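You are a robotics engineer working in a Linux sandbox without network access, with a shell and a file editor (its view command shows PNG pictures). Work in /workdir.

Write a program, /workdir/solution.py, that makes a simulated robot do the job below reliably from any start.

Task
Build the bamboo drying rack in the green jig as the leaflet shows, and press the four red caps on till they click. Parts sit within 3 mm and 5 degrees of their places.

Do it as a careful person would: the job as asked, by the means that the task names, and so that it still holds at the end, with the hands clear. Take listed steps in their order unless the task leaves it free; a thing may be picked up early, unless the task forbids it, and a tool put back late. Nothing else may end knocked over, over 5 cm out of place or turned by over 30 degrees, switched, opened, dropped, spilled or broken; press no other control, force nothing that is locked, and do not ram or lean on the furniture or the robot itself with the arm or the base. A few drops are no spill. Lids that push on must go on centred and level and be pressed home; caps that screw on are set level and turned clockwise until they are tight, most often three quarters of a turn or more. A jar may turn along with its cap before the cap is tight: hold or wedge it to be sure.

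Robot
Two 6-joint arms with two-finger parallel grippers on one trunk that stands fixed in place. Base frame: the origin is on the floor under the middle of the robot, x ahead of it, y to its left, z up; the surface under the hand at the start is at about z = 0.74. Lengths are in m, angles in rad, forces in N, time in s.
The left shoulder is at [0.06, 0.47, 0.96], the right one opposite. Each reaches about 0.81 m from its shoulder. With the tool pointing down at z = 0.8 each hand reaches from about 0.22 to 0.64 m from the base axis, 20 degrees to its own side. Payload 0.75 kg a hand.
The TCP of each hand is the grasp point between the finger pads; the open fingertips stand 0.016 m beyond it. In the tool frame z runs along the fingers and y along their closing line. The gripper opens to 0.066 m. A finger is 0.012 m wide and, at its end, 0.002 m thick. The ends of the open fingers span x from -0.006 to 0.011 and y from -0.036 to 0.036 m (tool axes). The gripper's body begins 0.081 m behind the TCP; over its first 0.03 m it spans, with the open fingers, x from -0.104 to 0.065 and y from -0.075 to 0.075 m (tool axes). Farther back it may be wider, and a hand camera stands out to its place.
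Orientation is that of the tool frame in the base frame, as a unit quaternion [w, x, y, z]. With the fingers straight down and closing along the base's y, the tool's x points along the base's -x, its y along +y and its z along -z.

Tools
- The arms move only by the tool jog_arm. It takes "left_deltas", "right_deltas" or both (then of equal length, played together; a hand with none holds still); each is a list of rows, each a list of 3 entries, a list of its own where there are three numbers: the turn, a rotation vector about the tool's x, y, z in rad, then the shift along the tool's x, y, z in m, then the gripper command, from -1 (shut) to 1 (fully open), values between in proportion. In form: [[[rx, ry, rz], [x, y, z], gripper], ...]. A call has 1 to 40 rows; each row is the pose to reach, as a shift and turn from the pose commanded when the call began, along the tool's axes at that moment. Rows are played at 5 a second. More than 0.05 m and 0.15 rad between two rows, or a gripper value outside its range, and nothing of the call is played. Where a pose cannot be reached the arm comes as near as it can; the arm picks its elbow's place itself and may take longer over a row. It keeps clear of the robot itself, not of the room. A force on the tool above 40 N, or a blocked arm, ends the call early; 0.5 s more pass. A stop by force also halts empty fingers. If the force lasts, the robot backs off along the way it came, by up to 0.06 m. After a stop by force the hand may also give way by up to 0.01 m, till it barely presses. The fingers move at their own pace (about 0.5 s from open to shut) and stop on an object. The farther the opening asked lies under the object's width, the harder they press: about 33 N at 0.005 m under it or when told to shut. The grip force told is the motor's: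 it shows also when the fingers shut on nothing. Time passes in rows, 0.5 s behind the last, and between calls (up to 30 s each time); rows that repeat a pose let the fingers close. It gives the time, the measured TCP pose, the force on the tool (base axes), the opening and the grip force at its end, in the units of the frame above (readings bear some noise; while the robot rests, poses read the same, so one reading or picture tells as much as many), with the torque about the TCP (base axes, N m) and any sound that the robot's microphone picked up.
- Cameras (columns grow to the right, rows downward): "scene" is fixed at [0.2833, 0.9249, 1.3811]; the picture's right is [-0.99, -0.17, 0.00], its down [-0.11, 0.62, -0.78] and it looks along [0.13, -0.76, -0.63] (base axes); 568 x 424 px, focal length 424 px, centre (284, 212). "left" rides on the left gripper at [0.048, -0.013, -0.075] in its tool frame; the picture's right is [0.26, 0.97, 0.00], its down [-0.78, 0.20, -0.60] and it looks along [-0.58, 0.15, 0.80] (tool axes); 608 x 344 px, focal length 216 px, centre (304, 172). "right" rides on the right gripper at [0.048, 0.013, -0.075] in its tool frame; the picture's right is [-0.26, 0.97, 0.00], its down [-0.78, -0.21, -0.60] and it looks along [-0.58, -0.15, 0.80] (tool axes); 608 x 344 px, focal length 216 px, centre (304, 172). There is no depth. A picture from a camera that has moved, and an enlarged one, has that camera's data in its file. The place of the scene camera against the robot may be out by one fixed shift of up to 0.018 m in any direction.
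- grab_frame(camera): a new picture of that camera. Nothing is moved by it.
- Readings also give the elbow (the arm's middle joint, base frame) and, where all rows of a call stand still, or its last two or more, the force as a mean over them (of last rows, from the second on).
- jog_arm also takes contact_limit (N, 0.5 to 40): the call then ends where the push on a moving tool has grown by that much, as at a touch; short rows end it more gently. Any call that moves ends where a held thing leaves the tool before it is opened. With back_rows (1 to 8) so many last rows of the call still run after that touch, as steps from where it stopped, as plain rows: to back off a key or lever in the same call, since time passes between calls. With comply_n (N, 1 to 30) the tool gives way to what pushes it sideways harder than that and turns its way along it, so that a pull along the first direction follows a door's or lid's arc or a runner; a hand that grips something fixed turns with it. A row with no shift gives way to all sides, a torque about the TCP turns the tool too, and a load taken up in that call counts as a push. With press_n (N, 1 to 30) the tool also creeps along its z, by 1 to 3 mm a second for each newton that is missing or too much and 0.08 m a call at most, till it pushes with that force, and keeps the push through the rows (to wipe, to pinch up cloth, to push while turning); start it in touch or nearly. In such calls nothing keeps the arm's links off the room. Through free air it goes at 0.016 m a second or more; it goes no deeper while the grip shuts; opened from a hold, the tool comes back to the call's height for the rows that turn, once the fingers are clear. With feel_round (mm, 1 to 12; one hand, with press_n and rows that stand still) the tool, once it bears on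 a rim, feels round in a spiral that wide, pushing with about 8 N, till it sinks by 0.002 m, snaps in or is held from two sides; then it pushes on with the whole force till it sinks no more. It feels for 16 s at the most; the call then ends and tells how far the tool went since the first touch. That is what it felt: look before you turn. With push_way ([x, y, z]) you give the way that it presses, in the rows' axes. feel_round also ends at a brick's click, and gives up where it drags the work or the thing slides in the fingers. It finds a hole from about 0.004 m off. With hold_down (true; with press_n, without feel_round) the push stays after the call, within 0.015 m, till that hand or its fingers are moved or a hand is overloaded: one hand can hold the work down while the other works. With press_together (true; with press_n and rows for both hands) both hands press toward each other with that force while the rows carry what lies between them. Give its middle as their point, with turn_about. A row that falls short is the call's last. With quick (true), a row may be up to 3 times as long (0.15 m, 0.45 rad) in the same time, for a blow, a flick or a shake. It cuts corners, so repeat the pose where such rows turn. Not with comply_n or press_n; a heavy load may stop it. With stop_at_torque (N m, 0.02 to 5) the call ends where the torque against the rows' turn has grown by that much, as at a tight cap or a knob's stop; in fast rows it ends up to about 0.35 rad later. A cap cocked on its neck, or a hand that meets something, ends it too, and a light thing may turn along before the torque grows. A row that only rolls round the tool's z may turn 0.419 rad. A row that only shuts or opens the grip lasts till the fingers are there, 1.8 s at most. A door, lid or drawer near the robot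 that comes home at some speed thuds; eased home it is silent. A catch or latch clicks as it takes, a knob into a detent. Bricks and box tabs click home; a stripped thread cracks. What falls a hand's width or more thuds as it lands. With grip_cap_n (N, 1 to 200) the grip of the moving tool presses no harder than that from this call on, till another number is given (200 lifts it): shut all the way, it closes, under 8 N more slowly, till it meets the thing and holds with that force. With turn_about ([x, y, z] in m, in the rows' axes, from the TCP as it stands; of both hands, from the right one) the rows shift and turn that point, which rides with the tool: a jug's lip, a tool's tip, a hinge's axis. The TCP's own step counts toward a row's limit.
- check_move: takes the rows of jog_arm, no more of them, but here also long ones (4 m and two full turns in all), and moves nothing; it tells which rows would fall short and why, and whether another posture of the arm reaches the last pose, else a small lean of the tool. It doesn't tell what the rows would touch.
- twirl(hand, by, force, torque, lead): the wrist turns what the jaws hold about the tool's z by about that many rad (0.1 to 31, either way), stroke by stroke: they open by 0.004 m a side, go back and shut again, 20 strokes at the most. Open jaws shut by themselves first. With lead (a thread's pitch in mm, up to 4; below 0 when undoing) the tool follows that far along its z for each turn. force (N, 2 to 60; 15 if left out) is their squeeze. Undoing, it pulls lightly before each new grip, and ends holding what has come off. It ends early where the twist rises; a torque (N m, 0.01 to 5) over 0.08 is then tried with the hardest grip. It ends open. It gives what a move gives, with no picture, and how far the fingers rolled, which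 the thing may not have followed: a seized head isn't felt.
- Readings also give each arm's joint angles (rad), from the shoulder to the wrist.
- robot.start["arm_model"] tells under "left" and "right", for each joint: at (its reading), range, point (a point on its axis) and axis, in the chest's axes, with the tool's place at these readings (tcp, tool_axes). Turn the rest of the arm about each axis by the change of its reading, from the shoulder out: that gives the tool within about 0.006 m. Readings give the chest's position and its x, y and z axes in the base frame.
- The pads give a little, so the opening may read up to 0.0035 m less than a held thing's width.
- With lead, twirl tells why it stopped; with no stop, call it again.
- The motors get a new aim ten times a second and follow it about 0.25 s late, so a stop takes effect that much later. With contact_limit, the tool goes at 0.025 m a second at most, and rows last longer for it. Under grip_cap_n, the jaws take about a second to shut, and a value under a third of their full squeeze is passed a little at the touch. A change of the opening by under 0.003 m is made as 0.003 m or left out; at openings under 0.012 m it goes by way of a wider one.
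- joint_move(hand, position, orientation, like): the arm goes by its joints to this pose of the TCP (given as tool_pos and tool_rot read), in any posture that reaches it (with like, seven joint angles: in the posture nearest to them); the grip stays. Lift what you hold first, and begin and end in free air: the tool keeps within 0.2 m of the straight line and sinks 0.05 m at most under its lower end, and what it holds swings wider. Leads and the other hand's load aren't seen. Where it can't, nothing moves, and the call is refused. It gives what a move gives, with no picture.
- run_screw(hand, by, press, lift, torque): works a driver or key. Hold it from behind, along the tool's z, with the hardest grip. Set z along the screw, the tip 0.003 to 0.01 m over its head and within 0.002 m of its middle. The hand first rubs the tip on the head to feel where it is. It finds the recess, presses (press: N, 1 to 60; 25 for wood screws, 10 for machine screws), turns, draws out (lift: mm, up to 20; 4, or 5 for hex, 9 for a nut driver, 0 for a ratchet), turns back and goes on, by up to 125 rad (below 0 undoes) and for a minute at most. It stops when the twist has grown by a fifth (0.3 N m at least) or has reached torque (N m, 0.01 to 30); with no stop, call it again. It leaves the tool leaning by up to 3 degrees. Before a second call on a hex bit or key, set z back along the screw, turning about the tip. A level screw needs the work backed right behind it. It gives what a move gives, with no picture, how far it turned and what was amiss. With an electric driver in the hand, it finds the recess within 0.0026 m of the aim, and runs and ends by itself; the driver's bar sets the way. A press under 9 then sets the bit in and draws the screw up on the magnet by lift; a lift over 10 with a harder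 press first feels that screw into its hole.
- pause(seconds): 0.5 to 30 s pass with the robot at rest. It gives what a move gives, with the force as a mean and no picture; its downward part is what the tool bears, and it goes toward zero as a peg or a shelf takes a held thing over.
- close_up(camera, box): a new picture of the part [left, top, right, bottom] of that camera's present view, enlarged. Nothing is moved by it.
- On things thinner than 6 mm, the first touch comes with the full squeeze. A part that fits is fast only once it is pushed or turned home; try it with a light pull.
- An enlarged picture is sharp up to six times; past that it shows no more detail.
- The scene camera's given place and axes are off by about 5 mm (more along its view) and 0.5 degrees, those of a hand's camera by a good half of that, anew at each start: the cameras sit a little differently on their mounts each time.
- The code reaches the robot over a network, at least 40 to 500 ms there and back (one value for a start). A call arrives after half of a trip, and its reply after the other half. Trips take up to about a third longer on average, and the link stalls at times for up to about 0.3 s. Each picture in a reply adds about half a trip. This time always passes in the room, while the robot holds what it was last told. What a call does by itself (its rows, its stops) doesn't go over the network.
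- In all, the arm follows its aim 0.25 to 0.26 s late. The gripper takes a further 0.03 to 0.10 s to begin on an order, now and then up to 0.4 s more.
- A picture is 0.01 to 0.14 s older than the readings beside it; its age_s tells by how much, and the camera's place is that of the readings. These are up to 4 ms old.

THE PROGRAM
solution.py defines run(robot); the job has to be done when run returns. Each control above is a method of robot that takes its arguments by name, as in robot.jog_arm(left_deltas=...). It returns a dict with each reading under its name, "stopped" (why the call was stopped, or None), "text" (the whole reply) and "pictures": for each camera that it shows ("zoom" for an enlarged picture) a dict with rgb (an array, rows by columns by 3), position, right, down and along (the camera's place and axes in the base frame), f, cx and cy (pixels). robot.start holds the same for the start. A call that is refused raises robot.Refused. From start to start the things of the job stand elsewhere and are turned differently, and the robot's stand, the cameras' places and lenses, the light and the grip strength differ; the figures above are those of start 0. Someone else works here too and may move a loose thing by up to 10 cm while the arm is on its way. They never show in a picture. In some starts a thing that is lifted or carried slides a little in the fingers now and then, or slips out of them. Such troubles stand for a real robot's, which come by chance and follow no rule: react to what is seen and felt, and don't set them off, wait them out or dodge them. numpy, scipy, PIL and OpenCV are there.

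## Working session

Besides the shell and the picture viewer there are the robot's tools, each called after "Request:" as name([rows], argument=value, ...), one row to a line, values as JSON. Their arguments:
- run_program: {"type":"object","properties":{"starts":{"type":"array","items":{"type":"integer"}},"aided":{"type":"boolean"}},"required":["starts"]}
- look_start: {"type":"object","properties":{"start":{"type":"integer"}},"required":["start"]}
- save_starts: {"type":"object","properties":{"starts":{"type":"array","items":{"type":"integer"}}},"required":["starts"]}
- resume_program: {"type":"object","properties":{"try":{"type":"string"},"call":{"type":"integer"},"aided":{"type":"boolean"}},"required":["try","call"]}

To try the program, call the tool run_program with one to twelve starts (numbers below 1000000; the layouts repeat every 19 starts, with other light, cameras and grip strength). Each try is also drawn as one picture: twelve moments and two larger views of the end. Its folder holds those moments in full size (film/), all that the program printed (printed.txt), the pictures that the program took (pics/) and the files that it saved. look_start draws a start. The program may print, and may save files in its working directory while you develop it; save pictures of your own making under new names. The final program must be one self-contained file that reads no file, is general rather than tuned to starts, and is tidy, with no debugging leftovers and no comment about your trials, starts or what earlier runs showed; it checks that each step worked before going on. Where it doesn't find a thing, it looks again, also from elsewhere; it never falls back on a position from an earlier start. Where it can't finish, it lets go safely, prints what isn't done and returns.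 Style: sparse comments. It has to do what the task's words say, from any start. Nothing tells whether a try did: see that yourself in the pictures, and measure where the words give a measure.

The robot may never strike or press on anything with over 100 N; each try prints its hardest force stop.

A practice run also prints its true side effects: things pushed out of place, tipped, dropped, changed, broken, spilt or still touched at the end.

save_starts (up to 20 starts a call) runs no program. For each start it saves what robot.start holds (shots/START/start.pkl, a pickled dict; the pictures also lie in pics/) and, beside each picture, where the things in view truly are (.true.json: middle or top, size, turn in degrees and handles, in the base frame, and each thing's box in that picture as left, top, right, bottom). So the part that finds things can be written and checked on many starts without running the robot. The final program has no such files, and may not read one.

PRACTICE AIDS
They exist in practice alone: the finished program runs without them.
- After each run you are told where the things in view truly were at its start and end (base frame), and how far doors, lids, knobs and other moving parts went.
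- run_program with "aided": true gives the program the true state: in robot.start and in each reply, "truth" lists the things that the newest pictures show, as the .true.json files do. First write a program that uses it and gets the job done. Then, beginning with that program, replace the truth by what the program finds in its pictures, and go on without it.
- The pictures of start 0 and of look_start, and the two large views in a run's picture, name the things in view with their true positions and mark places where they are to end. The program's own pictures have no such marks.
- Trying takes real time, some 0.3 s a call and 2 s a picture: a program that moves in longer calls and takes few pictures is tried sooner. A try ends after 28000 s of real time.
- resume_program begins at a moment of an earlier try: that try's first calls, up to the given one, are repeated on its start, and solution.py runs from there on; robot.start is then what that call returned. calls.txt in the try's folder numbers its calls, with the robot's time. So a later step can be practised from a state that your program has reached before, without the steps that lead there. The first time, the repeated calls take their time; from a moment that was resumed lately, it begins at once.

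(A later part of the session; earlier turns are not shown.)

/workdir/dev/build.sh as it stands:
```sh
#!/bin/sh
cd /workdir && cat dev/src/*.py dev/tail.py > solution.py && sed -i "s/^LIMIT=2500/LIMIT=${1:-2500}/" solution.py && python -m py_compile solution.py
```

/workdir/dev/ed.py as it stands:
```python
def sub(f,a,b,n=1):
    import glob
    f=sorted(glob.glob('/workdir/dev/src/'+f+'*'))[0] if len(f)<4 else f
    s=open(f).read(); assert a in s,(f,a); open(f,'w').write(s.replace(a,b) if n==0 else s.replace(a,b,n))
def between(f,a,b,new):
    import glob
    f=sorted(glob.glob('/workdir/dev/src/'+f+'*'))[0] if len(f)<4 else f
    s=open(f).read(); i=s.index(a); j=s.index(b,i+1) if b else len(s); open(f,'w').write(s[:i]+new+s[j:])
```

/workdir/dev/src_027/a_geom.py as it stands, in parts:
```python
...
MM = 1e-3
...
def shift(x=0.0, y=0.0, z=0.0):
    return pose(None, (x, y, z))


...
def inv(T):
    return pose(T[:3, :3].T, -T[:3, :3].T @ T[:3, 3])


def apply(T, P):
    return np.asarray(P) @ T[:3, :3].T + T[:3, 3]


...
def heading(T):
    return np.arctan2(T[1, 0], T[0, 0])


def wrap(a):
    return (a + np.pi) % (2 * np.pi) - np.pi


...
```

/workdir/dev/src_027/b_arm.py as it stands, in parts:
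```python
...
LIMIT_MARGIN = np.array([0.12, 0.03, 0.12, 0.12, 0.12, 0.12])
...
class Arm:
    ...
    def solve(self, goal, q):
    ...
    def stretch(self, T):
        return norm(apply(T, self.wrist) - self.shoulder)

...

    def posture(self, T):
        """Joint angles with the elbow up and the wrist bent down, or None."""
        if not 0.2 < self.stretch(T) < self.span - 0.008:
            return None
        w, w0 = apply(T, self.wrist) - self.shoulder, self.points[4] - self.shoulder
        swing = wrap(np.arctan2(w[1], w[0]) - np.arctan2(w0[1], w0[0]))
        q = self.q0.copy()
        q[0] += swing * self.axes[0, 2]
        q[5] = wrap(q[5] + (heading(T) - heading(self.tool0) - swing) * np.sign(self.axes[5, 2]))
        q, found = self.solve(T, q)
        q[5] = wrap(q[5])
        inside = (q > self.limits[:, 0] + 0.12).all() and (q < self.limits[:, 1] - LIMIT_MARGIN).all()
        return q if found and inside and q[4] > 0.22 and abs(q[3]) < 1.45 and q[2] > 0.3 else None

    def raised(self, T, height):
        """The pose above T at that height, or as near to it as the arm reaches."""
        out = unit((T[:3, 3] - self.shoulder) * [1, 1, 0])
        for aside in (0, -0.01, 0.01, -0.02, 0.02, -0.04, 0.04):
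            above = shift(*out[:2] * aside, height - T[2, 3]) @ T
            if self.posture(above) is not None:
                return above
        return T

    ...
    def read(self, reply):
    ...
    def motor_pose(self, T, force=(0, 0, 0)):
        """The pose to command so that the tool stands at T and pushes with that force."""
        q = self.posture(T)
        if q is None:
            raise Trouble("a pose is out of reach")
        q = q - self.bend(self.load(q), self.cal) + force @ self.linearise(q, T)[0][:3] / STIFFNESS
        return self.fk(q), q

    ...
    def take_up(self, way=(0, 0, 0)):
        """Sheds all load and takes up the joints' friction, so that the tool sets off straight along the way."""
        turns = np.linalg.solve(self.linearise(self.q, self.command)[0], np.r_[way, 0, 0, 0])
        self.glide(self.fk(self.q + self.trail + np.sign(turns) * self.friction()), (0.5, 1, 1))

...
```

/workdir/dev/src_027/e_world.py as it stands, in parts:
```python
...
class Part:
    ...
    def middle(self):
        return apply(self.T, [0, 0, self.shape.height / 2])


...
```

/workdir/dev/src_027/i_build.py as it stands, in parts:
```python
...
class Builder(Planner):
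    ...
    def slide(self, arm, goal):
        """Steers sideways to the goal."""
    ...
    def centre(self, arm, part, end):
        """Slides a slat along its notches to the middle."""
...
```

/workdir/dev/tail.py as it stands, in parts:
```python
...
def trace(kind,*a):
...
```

```bash
cd /workdir && cat dev/src/h_plan*; sed -n 1,230p dev/src/i_build*
```

```text
# ---------------------------------------------------------------- grips

TIP = 0.016
TIPPING = 12 * DEG
LEANS = np.arange(-20, 51, 5) * DEG
GRIP_OPENINGS = (0.044, 0.038, 0.033)
BODY = np.array([(x, y, -0.081) for x in np.linspace(-0.104, 0.065, 14) for y in np.linspace(-0.075, 0.075, 13)
                 if abs(x) < 0.045 or abs(y) < 0.04])
Carry = namedtuple("Carry", "cost arm grip end opening")


def finger_points(opening):
    return np.array([(x * (0.006 + 0.22 * back), side * (opening / 2 + y * (0.003 + 0.5 * back)), TIP - back)
                     for back in (0, 0.006, 0.013, 0.021, 0.03, 0.04, 0.055)
                     for x in (-1, 0, 1) for y in (0, 1) for side in (-1, 1)])


def grip_at(x, floor, yaw, lean, back):
    """The tool pose that has its pads, that far behind their tips, at x and the tips' lowest edge at the floor."""
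    R = tool_turn(yaw, lean)
    z = floor + back * np.cos(lean) + 0.006 * abs(np.sin(lean))
    return pose(R, np.array([x, 0, z]) - R @ [0, 0, TIP - back])


@lru_cache
def grips(kind, by_dowel=False):
    """Tool poses in the part's frame, and their costs."""
    round_about = np.arange(24) * np.pi / 12
    if kind == "cap":
        found = [(grip_at(0, 0.005, yaw, lean, 0.006), (lean / 0.4) ** 2)
                 for yaw in round_about for lean in LEANS[LEANS > -0.01]]
    elif by_dowel:
        found = [(grip_at(x, 0.024, yaw, lean, 0.01), (lean / 0.5) ** 2 + 2 * np.cos(yaw) ** 2)
                 for x in (-DOWEL_X, DOWEL_X) for yaw in round_about for lean in LEANS[LEANS > -0.01]]
    else:
        floor, best = (0.001 if kind in THIN else 0.003), (0.021 if kind in ("rail", "cover") else 0)
        found = [(grip_at(x, floor, yaw, lean, 0.004), (lean / 0.45) ** 2 + ((abs(x) - best) / 0.028) ** 2
                  + 1.5 * (kind == "cover" and x * np.cos(yaw) >= 0))
                 for x in np.arange(-2, 3) * 0.021 for yaw in (0, np.pi) for lean in LEANS]
    return tuple(np.array(column) for column in zip(*found))


def variants(kind, T):
    count = 24 if kind == "cap" else 2
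    return np.array([T @ pose(rz(2 * np.pi * i / count)) for i in range(count)])


def as_gripped(part):
    """The pose by which to set the fingers: a strip that lies rolled is taken across its corners."""
    roll = roll_of(part.T)
    if abs(roll) < 4 * DEG or part.kind not in THIN:
        return rolled(part.T, part.shape, -roll)
    if abs(roll) < 12 * DEG:
        return part.T
    kept = np.sign(roll) * np.clip(abs(roll) - 20 * DEG, 0, 20 * DEG)
    lowest = HALF_WIDTH * abs(np.sin(roll)) + part.shape.height / 2 * (np.cos(roll) - np.cos(kept))
    return shift(z=0.022 * abs(np.sin(kept)) - lowest) @ rolled(part.T, part.shape, kept - roll)


class Planner(Bench):
    """Chooses arm and grip for a part, and a stop on the way where one hand cannot do it alone."""

    def __init__(self, robot):
        super().__init__(robot)
        self.failed = []

    def doubt(self, tools):
        """Extra costs for tool poses like those in which something went wrong."""
        return sum(4 * np.exp(-(norm(tools[..., :3, 3] - T[:3, 3], axis=-1) / 0.018) ** 2
                              - 6 * (1 - (tools[..., :3, 1] @ T[:3, 1]) ** 2)) for T in self.failed)

    def room(self, tool, opening, things):
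        """How much room the open hand has in that pose."""
        fingers, body = apply(tool, finger_points(opening)), apply(tool, BODY)
        gaps = [body[:, 2].min() - self.table - 0.016]
        for shape, T in nearby(things, tool, 0.33):
            gaps += [shape.distance(apply(inv(T), fingers)).min(), shape.distance(apply(inv(T), body)).min() - 0.012]
        return min(gaps)

    def opening_for(self, tool, things):
        for margin in (0.004, 0.002, 0):
            for opening in GRIP_OPENINGS:
                if self.room(tool, opening, things) > margin:
                    return opening
        return None

    def reachable(self, arm, tool):
        return arm.posture(tool) is not None and arm.posture(shift(z=self.clear_height - tool[2, 3]) @ tool) is not None

    def carry(self, part, start, ends, end_costs=0.0, by_dowel=False, extra=0.0, later=False):
        """The best way for one hand to bring the part from the start to one of the ends, or None.

        Later means: when the rack stands."""
        G, costs = grips(part.kind, by_dowel)
        arms, things = list(self.arms.values()), self.things(part)
        if later:
            things = self.things(part, *(other for other in self.parts if other.kind != "cap"))
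            things += [(SHAPES[kind], self.jig @ seat) for kind, seat in SEATS if kind != "cap"]
        table = np.array([costs + extra + arm.effort(start @ G) + arm.effort(ends[:, None] @ G) for arm in arms])
        table += np.reshape(end_costs, (-1, 1)) + self.doubt(start @ G) + self.doubt(ends[:, None] @ G)
        rolls = [pose(rx(a)) for a in ((-TIPPING, TIPPING) if part.kind == "foot" and not by_dowel else (0,))]
        for _ in range(150):
            a, e, g = np.unravel_index(table.argmin(), table.shape)
            if not np.isfinite(table[a, e, g]):
                break
            opening = self.opening_for(start @ G[g], things) if self.reachable(arms[a], start @ G[g]) else None
            if opening is None:
                table[a, :, g] = np.inf
            elif (self.room(ends[e] @ G[g], 0.03, things) < -0.001
                  or not all(self.reachable(arms[a], ends[e] @ roll @ G[g]) for roll in rolls)):
                table[a, e, g] = np.inf
            else:
                return Carry(table[a, e, g], arms[a], G[g], ends[e], opening)
        return None

    def onward_costs(self, kind, stops, ends, end_costs=0.0):
        """What it costs to bring a part from each of the stops on to the best of the ends."""
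        G, costs = grips(kind)
        return np.min([(costs + (arm.effort(ends[:, None] @ G) + np.reshape(end_costs, (-1, 1))).min(0)
                        + arm.effort(stops[:, None] @ G)).min(1) for arm in self.arms.values()], axis=0)

    def footprint(self, part, margin):
        length, width = part.shape.bounds[1, :2] + margin
        return np.array([(x, y, 0) for x in np.linspace(-length, length, int(length / 0.005) + 2)
                         for y in np.linspace(-width, width, 5)])

    def vacant(self, part, T, margin):
        P = apply(T, self.footprint(part, margin)) + [0, 0, 0.004]
        return all(shape.distance(apply(inv(S), P)).min() > 0.002 for shape, S in nearby(self.things(part), T))

    def rests(self, part):
        """Known places where the part can be laid down."""
        stops = []
        if part.kind == "foot":
            stops = [self.jig @ pose(rz(yaw), (x, y, 0)) for x in (-0.05, 0, 0.05) for y in np.arange(-3, 4) * 0.025
                     for yaw in np.arange(24) * np.pi / 12]
            stops = [T for T in stops if (np.abs(apply(inv(self.jig) @ T, self.footprint(part, 0))[:, :2]) < [0.125, 0.15]).all()]
        if part.kind == "slat":
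            on_teeth = [self.jig @ shift(0, k * NOTCH_PITCH, 0.034) for k in (-1.5, -0.5, 0.5, 1.5)]
            stops = [T for S in on_teeth + self.bearers for T in variants("slat", pose(rz(heading(S)), S[:3, 3]))]
        return [T for T in stops if self.vacant(part, T, 0.007)]

    def bare_spots(self, part, around):
        """Places on the bare table near a point, after a fresh look."""
        chart = Chart(around - 0.25, (0.5, 0.5), self.table, 0.004)
        for dx in (-0.07, 0.07):
            chart.add(self.look_down(around[0] + dx, around[1], 0.14))
        bare = cv2.blur(chart.evidence(TABLE, FOOT), (2, 2)) > 0
        outline, stops = self.footprint(part, 0.012), []
        turns = [0] if part.kind == "cap" else np.arange(12) * np.pi / 6
        step = 0.01 if part.kind == "cap" else 0.025
        for x in np.arange(max(around[0] - 0.15, self.jig[0, 3] - 0.05), min(around[0] + 0.15, self.jig[0, 3] + 0.2), step):
            for y in np.arange(-0.15, 0.15, step) + around[1]:
                for turn in turns:
                    T = pose(rz(turn), (x, y, self.table))
                    i, j = np.clip((apply(T, outline)[:, :2] - chart.corner) / chart.cell + 0.5, 0, len(bare) - 1).astype(int).T
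                    if bare[i, j].mean() > 0.97 and self.vacant(part, T, 0.012):
                        stops.append(T)
        return stops

    def relay(self, part, stops, target, extra, twice=False):
        """The best way to one of the stops from which the part can be taken to the target, or to a second stop."""
        if not stops:
            return None
        kind, stops, ends = part.kind, np.array(stops), variants(part.kind, target)
        onward = self.onward_costs(kind, stops, ends)
        if twice:
            onward = self.onward_costs(kind, stops, stops, onward)
            onward += 30 * norm(stops[:, :2, 3] - target[:2, 3], axis=1)
        start = as_gripped(part)
        order = np.argsort(onward + 1e-3 * norm(stops[:, :3, 3] - start[:3, 3], axis=1))[:150 if kind == "cap" else 1200]
        stops, onward = stops[order], onward[order]
        if kind == "cap":
            stops, onward = np.concatenate([variants("cap", T) for T in stops]), np.repeat(onward, 24)
        for _ in range(10):
            way = self.carry(part, start, stops, onward, extra=extra)
            if way is None and kind == "foot":
                way = self.carry(part, start, stops, onward, by_dowel=True)
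            if way is None or twice or self.carry(part, way.end, ends, later=kind == "cap"):
                return way
            onward[norm(stops[:, :3, 3] - way.end[:3, 3], axis=1) < 0.005] = np.inf
        return None

    def detour(self, part, target, extra):
        """The way to a stop, for a part that no hand can take straight to the target."""
        stops = self.rests(part)
        way = self.relay(part, stops, target, extra)
        for around in (np.array([self.jig[0, 3], self.jig[1, 3] / 2 - 0.1]), part.middle[:2]):
            if way is None:
                stops += self.bare_spots(part, around)
                way = self.relay(part, stops, target, extra)
        return way or self.relay(part, stops, target, extra, twice=True)

    def direct(self, part, target, extra=0.0):
        if abs(roll_of(part.T)) > 12 * DEG:
            return None
        return self.carry(part, as_gripped(part), variants(part.kind, target), extra=extra)

    def grip_costs(self, part):
        """Extra costs for fingers that would come down on clutter beside a cap."""
        if part.kind != "cap":
            return 0.0
        tools = part.T @ grips("cap")[0]
        tips = np.array([(x, s * y, TIP, 1) for x in (-0.005, 0.005) for y in (0.017, 0.023, 0.029) for s in (-1, 1)])
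        P = (tools @ tips.T).transpose(0, 2, 1)[..., :3]
        P[..., 2] = part.T[2, 3]
        bare = np.max([view.likeness(view.colours(view.project(P)))[..., [TABLE, FOOT]].sum(-1) for view in self.views], axis=0)
        return 5 * (1 - bare.mean(1))


# ---------------------------------------------------------------- handling

# How far above its seat a part first meets what guides it in, and how far from its middle those guides are.
ENTRY = {"foot": 0.006, "rail": 0.036, "slat": 0.008, "cover": 0.02, "cap": 0.012}
GUIDE_X = {"rail": HOLE_X, "slat": DOWEL_X, "cover": HOLE_X, "cap": 0.0}
RUN_UP = 0.018
SWINGS = np.array([1, 1, -1, -1, 1, 1, -1, -1, 0]) * 1.2 * DEG
# A foot goes in with one corner first: that corner's x, y and z in mm, roll and pitch in degrees, push and weight in N.
SLIDE = [(-2.5, -2.5, 1.5, 12, 2.3, 0, 0), (1.5, 1.5, 0, 12, 2.3, 0, 1.5), (1.5, 1.5, 0, 12, 1, 3.5, 2.5),
         (1, 1.5, 0, 0, 0, 2.5, 5), (0, 0, 0, 0, 0, 0, 4)]
# How a part may lie off between the pads: held firmly, pivoted, slid, and held by a dowel or by its corners.
FIRM = np.array([1.2 * MM, 0.5 * MM, 1 * MM, 1.2 * DEG, 0.7 * DEG, 0.4 * DEG])
PIVOTED = np.array([1.2 * MM, 0.5 * MM, 1.2 * MM, 1.2 * DEG, 6 * DEG, 0.4 * DEG])
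SLID = np.array([10 * MM, 0.6 * MM, 4 * MM, 2 * DEG, 4 * DEG, 0.5 * DEG])
ASKEW = np.array([5 * MM, 5 * MM, 4 * MM, 12 * DEG, 6 * DEG, 4 * DEG])
SEARCH = np.array([(0, 0), (1, 1), (-1, -1), (0, 0), (1, -1), (-1, 1)]) * MM


def clicked(arm):
    return "snap" in arm.heard or "click" in arm.heard


def pinched(part, held, gap):
    """The pose in the hand, centred between the pads and squared up to them."""
    x, _, z = apply(inv(held), [0, 0, 0.011])
    if part.kind == "cap" or part.kind == "foot" and gap < 0.015:
        pinch, closing = [round(x / DOWEL_X) * DOWEL_X, 0, z], held[1, :3] * [1, 1, 0]
    else:
        pinch, closing = [x, 0, part.shape.height / 2], held[1, :3] * [0, 1, abs(held[1, 2]) > 0.15]
    R = rot(np.cross(held[:3, :3] @ unit(closing), [0, 1, 0])) @ held[:3, :3]
    return pose(R, apply(held, pinch) * [1, 0, 1] - R @ pinch)


class Builder(Planner):
    """Takes, carries and seats the parts."""

    def __init__(self, robot):
        super().__init__(robot)
        self.held = None
        self.origin = None
        self.search = cycle(SEARCH)
        self.play = 1.2 * MM

    def target(self, kind, seat):
        """The seat, moved to suit the parts under it as they really lie."""
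        T = self.jig @ seat
        if kind == "foot":
            return T
        if kind == "slat":
            guides = [apply(rail.T, [k * NOTCH_PITCH, 0, 0.008]) for rail in self.placed("rail") for k in range(-2, 3)]
        else:
            guides = [apply(foot.T, [x, 0, 0.05]) for foot in self.placed("foot") for x in (-DOWEL_X, DOWEL_X)]
        local = apply(inv(T), guides)
        if kind == "cap":
            return T @ shift(*local[norm(local[:, :2], axis=1).argmin(), :2])
        a, b = sorted(local[np.abs(local[:, 1]) < 0.02, :2].tolist())
        x, y = np.mean([a, b], axis=0)
        return T @ pose(rz(np.arctan2(b[1] - a[1], b[0] - a[0])), (x / 2 if kind == "slat" else x, y, 0))

    def lower(self, arm, goal, entry=0.0, within=None):
        """Steers down to the entry above the goal, and lingers there until it is within so much sideways.

        Ends at a touch; returns the height that is left."""
        free, lingered, asked, last = 0.8 + 1.2 / norm(arm.tool[:2, 3] - arm.shoulder[:2]), 0, 0.0, None
        for _ in range(60):
            tool = arm.tool
            miss, turn = goal[:3, 3] - tool[:3, 3], rotvec(goal[:3, :3] @ tool[:3, :3].T)
            left = -miss[2]
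            trace("lower", arm, miss, turn, free)
            if asked and last[0] - left > 0.7 * asked:
                free = max(free, min(arm.force[2], free + 0.7))
                arm.note_trail(last[1])
            elif arm.force[2] > free + (6 if last is None else 2.5):
                break
            aligned = within is None or lingered > 6 or norm(miss[:2]) + 0.07 * abs(turn[2]) < within
            if left < entry + 0.5 * MM or within and aligned and left < entry + 3 * MM:
                break
            asked, last = min(np.clip((left - entry) / 3, 1.5 * MM, 6 * MM), left + 0.3 * MM), (left, arm.q)
            if not aligned and left < entry + 4 * MM:
                asked, lingered = 0, lingered + 1
            asked += np.clip(-arm.lag, 0, 4 * MM)
            arm.nudge(np.r_[0.6 * miss[:2], -asked], 0.6 * turn * (norm(turn) > 0.23 * DEG))
        return left

    def sink(self, arm, goal):
        """Goes straight down until it bears on something; returns the height that is left above the goal."""
        firm, last = 4 + 1.2 / norm(arm.tool[:2, 3] - arm.shoulder[:2]), np.inf
        for _ in range(20):
            left = arm.tool[2, 3] - goal[2, 3]
            trace("lower", arm, goal[:3, 3] - arm.tool[:3, 3], np.zeros(3), firm)
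            if left < 0 or arm.force[2] > firm + 6 * (last - left > 1.5 * MM):
                break
            arm.nudge([0, 0, -np.clip(left / 2, 3 * MM, 6 * MM)])
            last = left
        return left

    def slide(self, arm, goal):
        """Steers sideways to the goal."""
        way = unit((goal - arm.tool)[:3, 3] * [1, 1, 0])
        arm.take_up(way)
        for _ in range(12):
            miss = (goal - arm.tool)[:3, 3] * [1, 1, 0]
            trace("lower", arm, goal[:3, 3] - arm.tool[:3, 3], np.zeros(3), 1)
            if miss @ way < 0.3 * MM:
                break
            arm.nudge(0.5 * miss + 0.2 * MM * way)

    def draw_out(self, arm, goal):
        """Steers straight up to the goal, turning evenly on the way."""
        if norm((goal - arm.tool)[:2, 3]) > 1.5 * MM:
            self.slide(arm, goal)
        arm.take_up((0, 0, 1))
        for _ in range(30):
            miss = goal[:3, 3] - arm.tool[:3, 3]
            trace("lower", arm, miss, np.zeros(3), 0)
            if miss[2] < 0:
                break
            turn = rotvec(goal[:3, :3] @ arm.tool[:3, :3].T)
            arm.nudge(np.r_[0.6 * miss[:2], 3 * MM], turn * min(0.5, 4 * MM / miss[2]))

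    def stir(self, arm, part, rim, held):
        """Bears lightly on the rim and circles wider and wider. Tells whether both ends dropped in, and the hold."""
        arm.nudge([0, 0, (rim - arm.tool @ held)[2, 3] - MM], rows=2)
        start, push = arm.command, arm.yielding(np.array([0, 0, -2.5]))
        out = unit((start[:3, 3] - arm.shoulder) * [1, 1, 0])
        axes = np.array([5 * MM * out, np.cross([0, 0, 9 * MM], out)])
        level = (rim @ inv(held))[2, 3]
        for lap in range(7):
            path = []
            for i, swing in enumerate(SWINGS * (part.kind != "cap")):
                t = lap + (i + 1) / len(SWINGS)
                step = min(t / 5, 1) * np.array([np.cos(np.pi * t), np.sin(np.pi * t)]) @ axes
                path.append(moved(start, min(t, 1) * push + np.r_[step[:2], -0.5 * MM * t, 0, 0, swing]))
            arm.play(path)
            trace("peck", part.kind, "stirred", arm.tool[2, 3] - level)
            if arm.tool[2, 3] < level - 3.5 * MM:
                held = self.in_hand(arm, part, arm.picture())
                T = inv(rim) @ arm.tool @ held
                tilt = GUIDE_X[part.kind] * abs(T[2, 0])
                trace("peck", part.kind, "high end", T[2, 3] + tilt)
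                if T[2, 3] + tilt < -2 * MM:
                    return True, held
                if tilt > 6 * MM:
                    break
        return False, held

    def check_hold(self, arm):
        if arm.gap < 0.003:
            raise Trouble(f"the {arm.hand} hand is empty")

    def check_place(self, arm, part):
        """Makes sure, from just above it, that the part still lies where it was measured."""
        view = arm.picture()
        spread = np.array([0.001, 0.002, 0.001, 0.02, 0.005, 0.01])
        fit = Fit(part.shape, part.T, [view], spread, nearby(self.things(part), part.T), (4, 2))
        colour = resemblance([view], part.shape.core, part.shape.material, (part.shape, fit.T), [])[1]
        if part.kind == "foot":
            colour = max(colour, resemblance([view], part.shape.pegs, DOWEL, (part.shape, fit.T), [])[1], 0.3)
        aside = np.abs(apply(inv(part.T) @ fit.T, part.shape.core) - part.shape.core)[:, 1].max()
        trace("pregrasp", part, fit, 0, colour)
        if fit.share + colour < 0.8 or aside > 0.0035:
            raise Trouble(f"a {part.kind} has been moved")

    def rise(self, arm):
        arm.take_up((0, 0, 1))
        arm.move(shift(z=0.03) @ arm.tool, arm.raised(arm.tool, self.clear_height), pace=0.02)

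    def bring(self, arm, goal):
        """Carries what the hand holds to the goal, well above the dowels; a foot held by its dowel hangs low."""
        self.travel(arm, goal, self.clear_height + (0.055 if 0.003 < arm.gap < 0.015 else 0.015))

    def grasp(self, part, way):
        arm, goal = way.arm, as_gripped(part) @ way.grip
        self.take_over(arm)
        arm.opening = way.opening
        self.travel(arm, shift(z=0.03 + part.shape.height / 2) @ goal, self.clear_height)
        self.check_place(arm, part)
        self.failed.append(goal)
        if self.lower(arm, goal) > 0.004:
            raise Trouble(f"the fingers did not get round a {part.kind}")
        arm.set_fingers(0)
        self.check_hold(arm)
        self.held, self.origin = pinched(part, inv(arm.tool) @ part.T, arm.gap), None
        trace("picked", arm, part, self.held)
        self.failed[-1] = way.end @ way.grip

    def pick(self, part, way):
        self.grasp(part, way)
        self.origin = way.arm.tool
        self.rise(way.arm)

    def in_hand(self, arm, part, view):
        """Measures how the part lies between the fingers."""
        self.check_hold(arm)
        tool = view.tool()
        turn = pose(rz(np.arctan2(-self.held[1, 0], self.held[1, 1]) * (part.kind == "cap")))
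        guess, others = tool @ self.held @ turn, nearby(self.things(part), tool)
        askew = part.kind != "cap" and (arm.gap < 0.015 or abs(self.held[1, 2]) > 0.15)
        pivot = apply(inv(guess) @ tool, [0, 0, 0.011])
        fit = firm = Fit(part.shape, guess, [view], FIRM, others, (4, 2, 1), pivot=pivot)
        trace("in_hand", "in_hand", fit, guess)
        for spread, x, gain in ((ASKEW if askew else PIVOTED, 0, 0.05), *((SLID, x, 0.2) for x in (0, -0.008, 0.008))):
            if fit.share + gain > 0.98:
                break
            loose = Fit(part.shape, guess, [view], spread, others, (12, 8, 4, 2, 1), guess @ shift(x), pivot=pivot)
            trace("in_hand", "   try %.0f" % (spread[0] * 1e3), loose, guess)
            if loose.share > fit.share + gain and loose.support > fit.support + 4:
                fit = loose
                trace("in_hand", "LOOSE %.0f" % (spread[0] * 1e3), fit, guess)
        if fit is not firm:
            self.held = pinched(part, inv(tool) @ fit.T @ inv(turn), arm.gap)
        if fit.share < 0.35:
            raise Trouble(f"a {part.kind} has shifted in the hand")
        return inv(tool) @ fit.T @ inv(turn)

    def let_go(self, arm, opening):
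        self.failed.pop()
        arm.set_fingers(opening)
        self.rise(arm)

    def lay_down(self, part, way):
        arm = way.arm
        self.bring(arm, shift(z=0.07) @ way.end @ way.grip)
        held = self.in_hand(arm, part, arm.picture())
        flat = rolled(held, part.shape, -roll_of(way.end @ way.grip @ held)) if part.kind in THIN else held
        goal = way.end @ inv(flat)
        arm.move(shift(z=0.03) @ goal, pace=0.02)
        self.lower(arm, goal, 0.003)
```

```bash
cd /workdir && sed -n 231,520p dev/src/i_build*; cat dev/ev.sh; cat dev/lg.sh; cat dev/ed.py
```

```text
        self.sink(arm, shift(z=-0.014) @ goal)
        part.T = arm.tool @ flat
        part.T[2, 3] = part.T[2, 3] if part.kind in THIN else way.end[2, 3]
        arm.take_up()
        self.let_go(arm, way.opening)

    def sight(self, arm, part):
        """One picture tells how the part lies in the hand and by how much its seat lies off."""
        view = arm.picture()
        held = self.in_hand(arm, part, view)
        off = self.anchor(view, part, held=[(part.shape, view.tool() @ held)])
        trace("anchor", off, self.jig, part, view.tool() @ held)
        return held, off

    def tipped(self, end, held, signs):
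        corner = signs * [SHAPES["foot"].length / 2, HALF_WIDTH, 0]
        return [end @ shift(*corner + signs * at * MM) @ pose(ry(signs[0] * pitch * DEG) @ rx(-signs[1] * roll * DEG))
                @ shift(*-corner) @ inv(held) for *at, roll, pitch, _, _ in SLIDE]

    def bear(self, arm, T, force):
        """Brings the tool toward T, pushing with that force."""
        arm.glide(arm.motor_pose(T, force)[0], (0.25, 0.5, 0.75, 1, 1))

    def slide_in(self, arm, part, end, held):
        """Sets one corner of a foot into the pocket, slides it up to the walls and lays it flat."""
        corners = [np.array([1 if inv(held)[0, 3] > 0 else -1, side, 1]) for side in (-1, 1)]
        corner = min(corners, key=lambda signs: arm.effort(self.tipped(end, held, signs)[0]))
        arm.move(shift(z=0.006 + RUN_UP) @ self.tipped(end, held, corner)[0], pace=0.015)
        held, off = self.sight(arm, part)
        path = self.tipped(off @ end, held, corner)
        self.lower(arm, path[0])
        self.origin = None
        toward = unit((path[1] - path[0])[:3, 3] * [1, 1, 0])
        for T, (*_, push, weight) in zip(path[1:], SLIDE[1:]):
            self.bear(arm, T, push * toward - [0, 0, weight])
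            trace("slide", arm, T)
        return inv(off) @ arm.tool @ held

    def press(self, arm, goal):
        """Pushes straight down, harder and harder, till the cap clicks."""
        for push in (9, 13, 17, 22, 27, 32, 0):
            push *= not clicked(arm)
            self.bear(arm, shift(z=arm.tool[2, 3] - goal[2, 3]) @ goal, [0, 0, -push])
            trace("press", arm, goal)
            if not push:
                return clicked(arm)

    def insert(self, arm, part, end, held):
        """Lowers the part into its seat; where it stays on the rim, lifts it and tries again."""
        kind, entry, origin = part.kind, ENTRY[part.kind], self.origin
        arm.heard = ""
        for aside in (np.zeros(2), next(self.search), next(self.search)):
            above = shift(z=entry + RUN_UP) @ end @ inv(held)
            arm.move(shift(z=0.02) @ above, above, pace=0.01)
            held, off = self.sight(arm, part)
            seat = off @ end
            aside = aside - 0.4 * MM * unit(arm.tool[:2, 3] - arm.shoulder[:2])
            self.lower(arm, shift(*aside) @ seat @ inv(held), entry + 0.5 * MM, MM)
            self.origin = None
            entered, held = self.stir(arm, part, shift(z=entry) @ seat, held)
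            goal = shift(z=2 * MM * (kind == "cover")) @ seat @ inv(held)
            if entered:
                arm.take_up((0, 0, -1))
                left = self.lower(arm, goal, 1 * MM)
                if left > 2 * MM:
                    left = self.sink(arm, goal)
                trace("peck", kind, "in", left)
                if left < (entry - 4 * MM if kind == "cap" else 3 * MM):
                    if kind == "cap":
                        self.press(arm, goal)
                    return inv(off) @ arm.tool @ held
            self.draw_out(arm, shift(z=entry + 6 * MM) @ goal)
            self.origin = origin
        raise Trouble(f"a {kind} did not go in")

    def centre(self, arm, part, end):
        """Slides a slat along its notches to the middle."""
        held, off = self.sight(arm, part)
        for left in range(4, -1, -1):
            arm.take_up()
            miss = (off @ end - arm.tool @ held)[:3, 3]
            trace("lower", arm, miss, np.zeros(3), 2)
            if not left or abs(miss @ end[:3, 0]) < 0.7 * MM:
                break
            self.slide(arm, shift(*miss) @ arm.tool)
        return inv(off) @ arm.tool @ held

    def fit_in(self, part, way):
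        arm = way.arm
        self.bring(arm, shift(z=ENTRY[part.kind] + 0.05) @ way.end @ inv(self.held))
        held = self.in_hand(arm, part, arm.picture())
        part.T = (self.slide_in if part.kind == "foot" else self.insert)(arm, part, way.end, held)
        if part.kind == "slat":
            part.T = self.centre(arm, part, way.end)
        else:
            arm.take_up()
        part.clicked = clicked(arm)
        trace("seated", arm, part, way.end)
        self.let_go(arm, min(way.opening, 0.04))

    def press_home(self, arm, part):
        """Presses with the shut fingertips on a cap that stands on its dowel."""
        tools = part.T @ shift(z=0.013) @ grips("cap")[0]
        goal = tools[(grips("cap")[1] + arm.effort(tools)).argmin()]
        self.take_over(arm)
        arm.opening, arm.heard = 0, ""
        self.travel(arm, shift(z=0.025) @ goal, self.clear_height)
        self.lower(arm, goal)
        part.clicked = self.press(arm, goal)
        self.rise(arm)

    def sits(self, part, seat, lengthwise=3.5 * MM):
        T = inv(self.jig @ seat) @ part.T
        x, y, z = np.abs(T[:3, 3])
        if part.kind == "cap":
            return max(x, y, z) < 3 * MM
        half = part.shape.length / 2
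        highest = T[2, 3] + half * abs(T[2, 0]) + HALF_WIDTH * abs(T[2, 1])
        return x < lengthwise and max(y + half * abs(T[1, 0]), z, highest) < 3.5 * MM

    def refine(self, part, guess, views):
        """Fits a part that is known to lie flat in its seat."""
        spread = np.array([(3 if part.kind == "slat" else 0.7) * MM, 0.7 * MM, 0.2 * MM, 0.002, 0.001, 0.004])
        others = nearby(self.things(part), guess)
        part.T = Fit(part.shape, guess, views, spread, others, (2, 1), part.T, 0.2 * MM).T

    def judge(self, part, seat, views):
        """Measures a part that lies at the seat; it counts as placed if it sits there."""
        left_at, part.seat = part.T, None
        part.T = target = min(variants(part.kind, self.target(part.kind, seat)), key=lambda T: norm(T - left_at))
        self.measure(part, views, left_at)
        if self.sits(part, seat):
            self.refine(part, target, views)
            if part.kind != "slat" or abs((inv(target) @ part.T)[0, 3]) < self.play:
                part.seat = seat
        trace("verify", self, part, seat)

    def follow_guides(self, views):
        """Feet and rails have some play, so they are measured again."""
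        for part in self.placed("foot") + self.placed("rail"):
            self.refine(part, part.T, views)

    def verify(self, arm, part, seat):
        views = self.views_of(arm, part)
        for view in views:
            self.anchor(view, part)
        self.judge(part, seat, views)
        if part.placed and part.kind in ("rail", "slat", "cover"):
            self.follow_guides(views)

    def review(self):
        """Looks the rack over; a slat or a top part that has left its seat counts as loose again."""
        placed = [part for kind in SHAPES for part in self.placed(kind)]
        if not placed:
            return
        points = apply(self.jig, [(x, y, 0.03) for x in np.linspace(-0.1, 0.1, 5) for y in np.linspace(-0.14, 0.14, 5)])
        arm = self.nearest_arm(self.jig[:3, 3])
        views = [self.look(arm, points, side, 0.25) for side in ((0, 0.3, 1), (-0.3, 0, 1), (0, -0.3, 1))]
        for view in views:
            self.anchor(view, *placed)
        self.follow_guides(views)
        for part in placed:
            if part.kind in ("slat", placed[-1].kind):
                with suppress(Trouble):
                    self.judge(part, part.seat, views)

    def nearest_arm(self, point):
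        return min(self.arms.values(), key=lambda arm: norm(arm.shoulder - point))

    def choose(self, kind, target):
        for wide in (None, False, True):
            if wide is not None:
                self.survey(wide, [(kind, target)])
            if self.loose(kind):
                parts = [part for part in self.loose(kind) if overlap(target, part.T, kind)] or self.loose(kind)
                ways = [(self.direct(part, target), part) for part in parts]
                return min(ways, key=lambda w: w[0].cost if w[0] else 100 + norm(w[1].middle - target[:3, 3]))
        raise Missing(f"no {kind} was found")

    def step(self, kind, seat):
        """Brings one part a step nearer to the seat."""
        target = self.target(kind, seat)
        way, part = self.choose(kind, target)
        arm = way.arm if way else self.nearest_arm(part.middle)
        if norm(part.T[:3, 3] - target[:3, 3]) < (0.008 if kind == "cap" else 0.005):
            if kind == "cap" and not part.clicked:
                self.press_home(arm, part)
            self.verify(arm, part, seat)
        else:
            self.measure(part, self.views_of(arm, part, heading(part.T @ way.grip) + np.pi if way else None))
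        if part.placed:
            return
        way = self.direct(part, target, self.grip_costs(part))
        trace("way", part, way, "direct")
        if way and kind == "slat" and self.sits(part, seat, 0.012):
            self.grasp(part, way)
            part.T = self.centre(way.arm, part, way.end)
            self.let_go(way.arm, min(way.opening, 0.04))
        elif kind == "slat" and self.placed("cover"):
            raise Trouble("a slat is out of place under the covers")
        elif way:
            self.pick(part, way)
            self.fit_in(part, way)
        if way:
            if kind != "cap" or part.clicked:
                self.verify(way.arm, part, seat)
        else:
            self.pass_on(part, target)

    def pass_on(self, part, target):
        way = self.detour(part, target, self.grip_costs(part))
        trace("way", part, way, "relay")
        if way is None:
            raise Trouble(f"a {part.kind} is out of reach")
        self.pick(part, way)
        self.lay_down(part, way)

    def fetch_ahead(self):
        """Brings near those caps that the rack would put out of reach."""
        for part in self.loose("cap"):
            if self.carry(part, part.T, variants("cap", part.T), later=True):
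                continue
            try:
                self.measure(part, self.views_of(self.nearest_arm(part.middle), part))
                self.pass_on(part, self.jig @ SEATS[-1][1])
            except Trouble as trouble:
                print(f"Trouble: {trouble}.")
                self.free_hands()

    def free_hands(self):
        """Puts back what is still held, unless it has entered its seat; opens both hands and raises them."""
        for arm in self.arms.values():
            for attempt in range(4):
                try:
                    if arm.opening == 0 and arm.gap > 0.003 and self.origin is not None and attempt < 2:
                        self.bring(arm, shift(z=0.04) @ self.origin)
                        self.lower(arm, self.origin)
                    if arm.opening == 0:
                        arm.set_fingers(0.04)
                    if arm.tool[2, 3] < self.clear_height - 0.02:
                        arm.nudge([0, 0, self.clear_height - arm.command[2, 3]], rows=8)
                    break
                except Trouble as trouble:
                    print(f"Trouble: {trouble}.")

    def open_seats(self, count=None):
        return [(kind, seat) for kind, seat in SEATS[:count] if not any(part.seat is seat for part in self.parts)]

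    def fill(self, count):
        """Fills the first so many seats in their order."""
        tries, lost = Counter(), False
        while self.open_seats(count):
            kind, seat = self.open_seats(count)[0]
            tries[id(seat)] += 1
            if tries[id(seat)] > 12:
                raise Missing(f"a {kind} could not be seated")
            try:
                if lost:
                    self.free_hands()
                    self.review()
                    self.survey(expected=[(kind, self.jig @ seat)])
                lost = False
                self.step(*self.open_seats(count)[0])
            except Trouble as trouble:
                print(f"Trouble: {trouble}.")
                lost = True

    def build(self):
        self.find_jig()
        self.calibrate()
        self.survey()
        self.fetch_ahead()
        for count in (sum(kind in ("foot", "rail", "slat") for kind, _ in SEATS), len(SEATS)):
            for self.play in np.array([1.3, 1.6, 1.9, 2.2]) * MM:
                self.fill(count)
                self.review()
                if not self.open_seats(count):
                    break
        self.fill(len(SEATS))


def run(robot):
    builder = Builder(robot)
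    try:
        builder.build()
    except (Trouble, Missing, robot.Refused) as trouble:
        print(f"Stopped: {trouble}. Not done: {', '.join(kind for kind, _ in builder.open_seats())}.")
        builder.free_hands()
    for arm in builder.arms.values():
        builder.park(arm)
#!/bin/sh
# unusual events of runs
for r in "$@"; do echo "== $r"; /workdir/dev/lg.sh $r 0 9000 | grep -E "PRINT|VERIFY .* False|LOOSE (10|5)|TEXT stopped|SURVEY|press .*gap 0.0 $" | sed "s/SURVEY {.*'foot': \(.\), 'rail': \(.\), 'slat': \(.\), 'cover': \(.\), 'cap': \(.\)}/SURVEY \1\2\3\4\5/; s/the commanded.*//; s/ roll.*pitch.*//; s/ mm .* deg//" | cut -c1-100 | awk '{printf "%s | ", $0} END{print ""}'
awk '/ anchor /{a++} /PECK .* stirred/{n++} /PECK .* in left/{printf "%s%d ", substr($4,1,2), n; n=0} END{print ""}' /workdir/runs/$r/log.txt; done
#!/bin/sh
# usage: lg.sh RUN [from call] [to call] [extra grep -v pattern]
f=/workdir/runs/$1/log.txt
awk -v a=${2:-0} -v b=${3:-99999} '{n=substr($2,2)+0; if(n>=a&&n<=b) print}' $f | grep -v "${4:-  lower}" | awk '{ if($3=="confirm"){buf[n++]=$0} else { if($3!="SURVEY") for(i=0;i<n;i++) print buf[i]; n=0; print } }' | sed 's/^ *[0-9.]* //; s/  */ /g; s/\[ /[/g; s/\["\(left\|right\) joints allow.*//' | cut -c1-170
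def sub(f,a,b,n=1):
    import glob
    f=sorted(glob.glob('/workdir/dev/src/'+f+'*'))[0] if len(f)<4 else f
    s=open(f).read(); assert a in s,(f,a); open(f,'w').write(s.replace(a,b) if n==0 else s.replace(a,b,n))
def between(f,a,b,new):
    import glob
    f=sorted(glob.glob('/workdir/dev/src/'+f+'*'))[0] if len(f)<4 else f
    s=open(f).read(); i=s.index(a); j=s.index(b,i+1) if b else len(s); open(f,'w').write(s[:i]+new+s[j:])
```

```bash
cd /workdir && ls runs | tail -8; dev/lg.sh 027_start11 560 640 | head -40; python dev/show.py 027_start11 296
```

```text
026_start0
026_start2
026_start3
026_start4
027_start11
027_start18
027_start2
027_start6
#566 confirm slat fit 286 [409.2 202.4 776.8] yaw -0.0 roll 0.0 pitch -0.1 share 0.96 shown 1.00 colour 0.94
#566 VERIFY slat False [4. -0.1 -1.1] yaw -0.2 roll 0.0 pitch -0.1
#570 confirm slat fit 293 [409.2 202.3 776.7] yaw -0.1 roll -0.5 pitch -0.3 share 0.89 shown 1.00 colour 0.90
#570 VERIFY slat False [4. -0.1 -1.2] yaw -0.2 roll -0.5 pitch -0.3
#570 WAY direct slat [409.2 202.3 776.7] yaw -0.1 roll -0.5 pitch -0.3 left cost 0.6 lean 0 at [21. 0. 17.] open 0.044 -> [405.5 202. 777.9] yaw 0.2 roll 0.0 pitch 0.0
#572 pregrasp fit 294 [-0.1 1. 0.8] mm [0.4 0.3 0.2] deg share 1.00 shown 0.00 colour 0.93
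#583 picked slat gap 23.0
#584 in_hand fit 295 [0.3 -0.1 1. ] mm [0.3 0.5 0.1] deg share 0.95 n 57
#584 anchor [2. 2.1 -2.7] mm [-0.2 0. -0.1] deg
#605 confirm slat fit 299 [407.9 203.7 776. ] yaw -0.1 roll -0.5 pitch -0.2 share 0.94 shown 1.00 colour 0.96
#605 VERIFY slat False [2.9 0.8 -0.3] yaw -0.3 roll 0.0 pitch -0.0
#609 confirm slat fit 304 [407.5 203.3 777.1] yaw -0.1 roll 0.0 pitch -0.1 share 0.91 shown 1.00 colour 0.91
#609 VERIFY slat False [2.4 0.9 -0.2] yaw -0.2 roll -0.0 pitch -0.0
#609 WAY direct slat [407.6 203.4 777.8] yaw -0.0 roll -0.0 pitch -0.0 left cost 0.6 lean 0 at [21. 0. 17.] open 0.044 -> [405.5 202. 777.9] yaw 0.2 roll 0.0 pitch 0.0
#611 pregrasp fit 309 [0.2 0.9 -0.4] mm [0.5 0.4 0.1] deg share 0.99 shown 0.00 colour 0.96
#622 picked slat gap 23.0
#623 in_hand fit 310 [-0. -0.2 0.3] mm [0.1 0.7 0.2] deg share 0.97 n 35
#623 anchor [0.6 1.7 -2. ] mm [-0.2 0. -0.1] deg
```

View /workdir/pics/a.png

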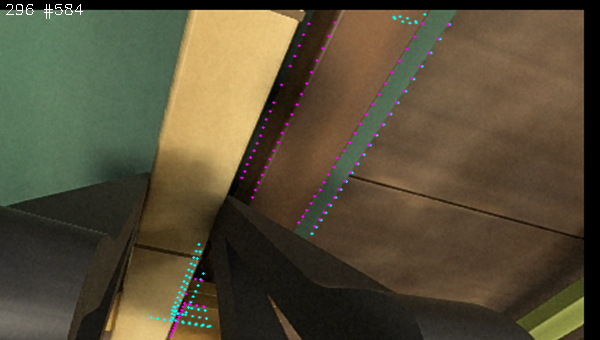

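```bash
cd /workdir && cat > /tmp/e1.py <<'EOF'
exec(open('dev/ed.py').read())
between('b_','    def posture(self, T):','    def raised','''    def posture(self, T, leeway=0.0):
        """Joint angles with the elbow up and the wrist bent down, or None."""
        if not 0.2 < self.stretch(T) < self.span - 0.008 + leeway / 20:
            return None
        w, w0 = apply(T, self.wrist) - self.shoulder, self.points[4] - self.shoulder
        swing = wrap(np.arctan2(w[1], w[0]) - np.arctan2(w0[1], w0[0]))
        q = self.q0.copy()
        q[0] += swing * self.axes[0, 2]
        q[5] = wrap(q[5] + (heading(T) - heading(self.tool0) - swing) * np.sign(self.axes[5, 2]))
        q, found = self.solve(T, q)
        q[5] = wrap(q[5])
        room = np.r_[q - self.limits[:, 0] - 0.12, self.limits[:, 1] - LIMIT_MARGIN - q,
                     q[2] - 0.3, 1.45 - abs(q[3]), q[4] - 0.22]
        return q if found and room.min() > -leeway else None

''')
sub('b_','''        q = self.posture(T)
        if q is None:
            raise''','''        q = self.posture(T, 0.07)
        if q is None:
            raise''')
sub('i_','''(entry - 4 * MM if kind == "cap" else 3 * MM)''','''min(entry - 4 * MM, 8 * MM)''')
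between('i_','    def centre(self','    def fit_in','''    def centre(self, arm, part, end):
        """Slides a slat along its notches to the middle."""
        held = inv(arm.tool) @ part.T
        for left in range(4, -1, -1):
            arm.take_up()
            miss = (end - arm.tool @ held)[:3, 3]
            trace("lower", arm, miss, np.zeros(3), 2)
            if not left or abs(miss @ end[:3, 0]) < 0.7 * MM:
                break
            self.slide(arm, shift(*miss) @ arm.tool)
        return arm.tool @ held

''')
EOF
python /tmp/e1.py && dev/build.sh && echo ok
```

```text
ok
```

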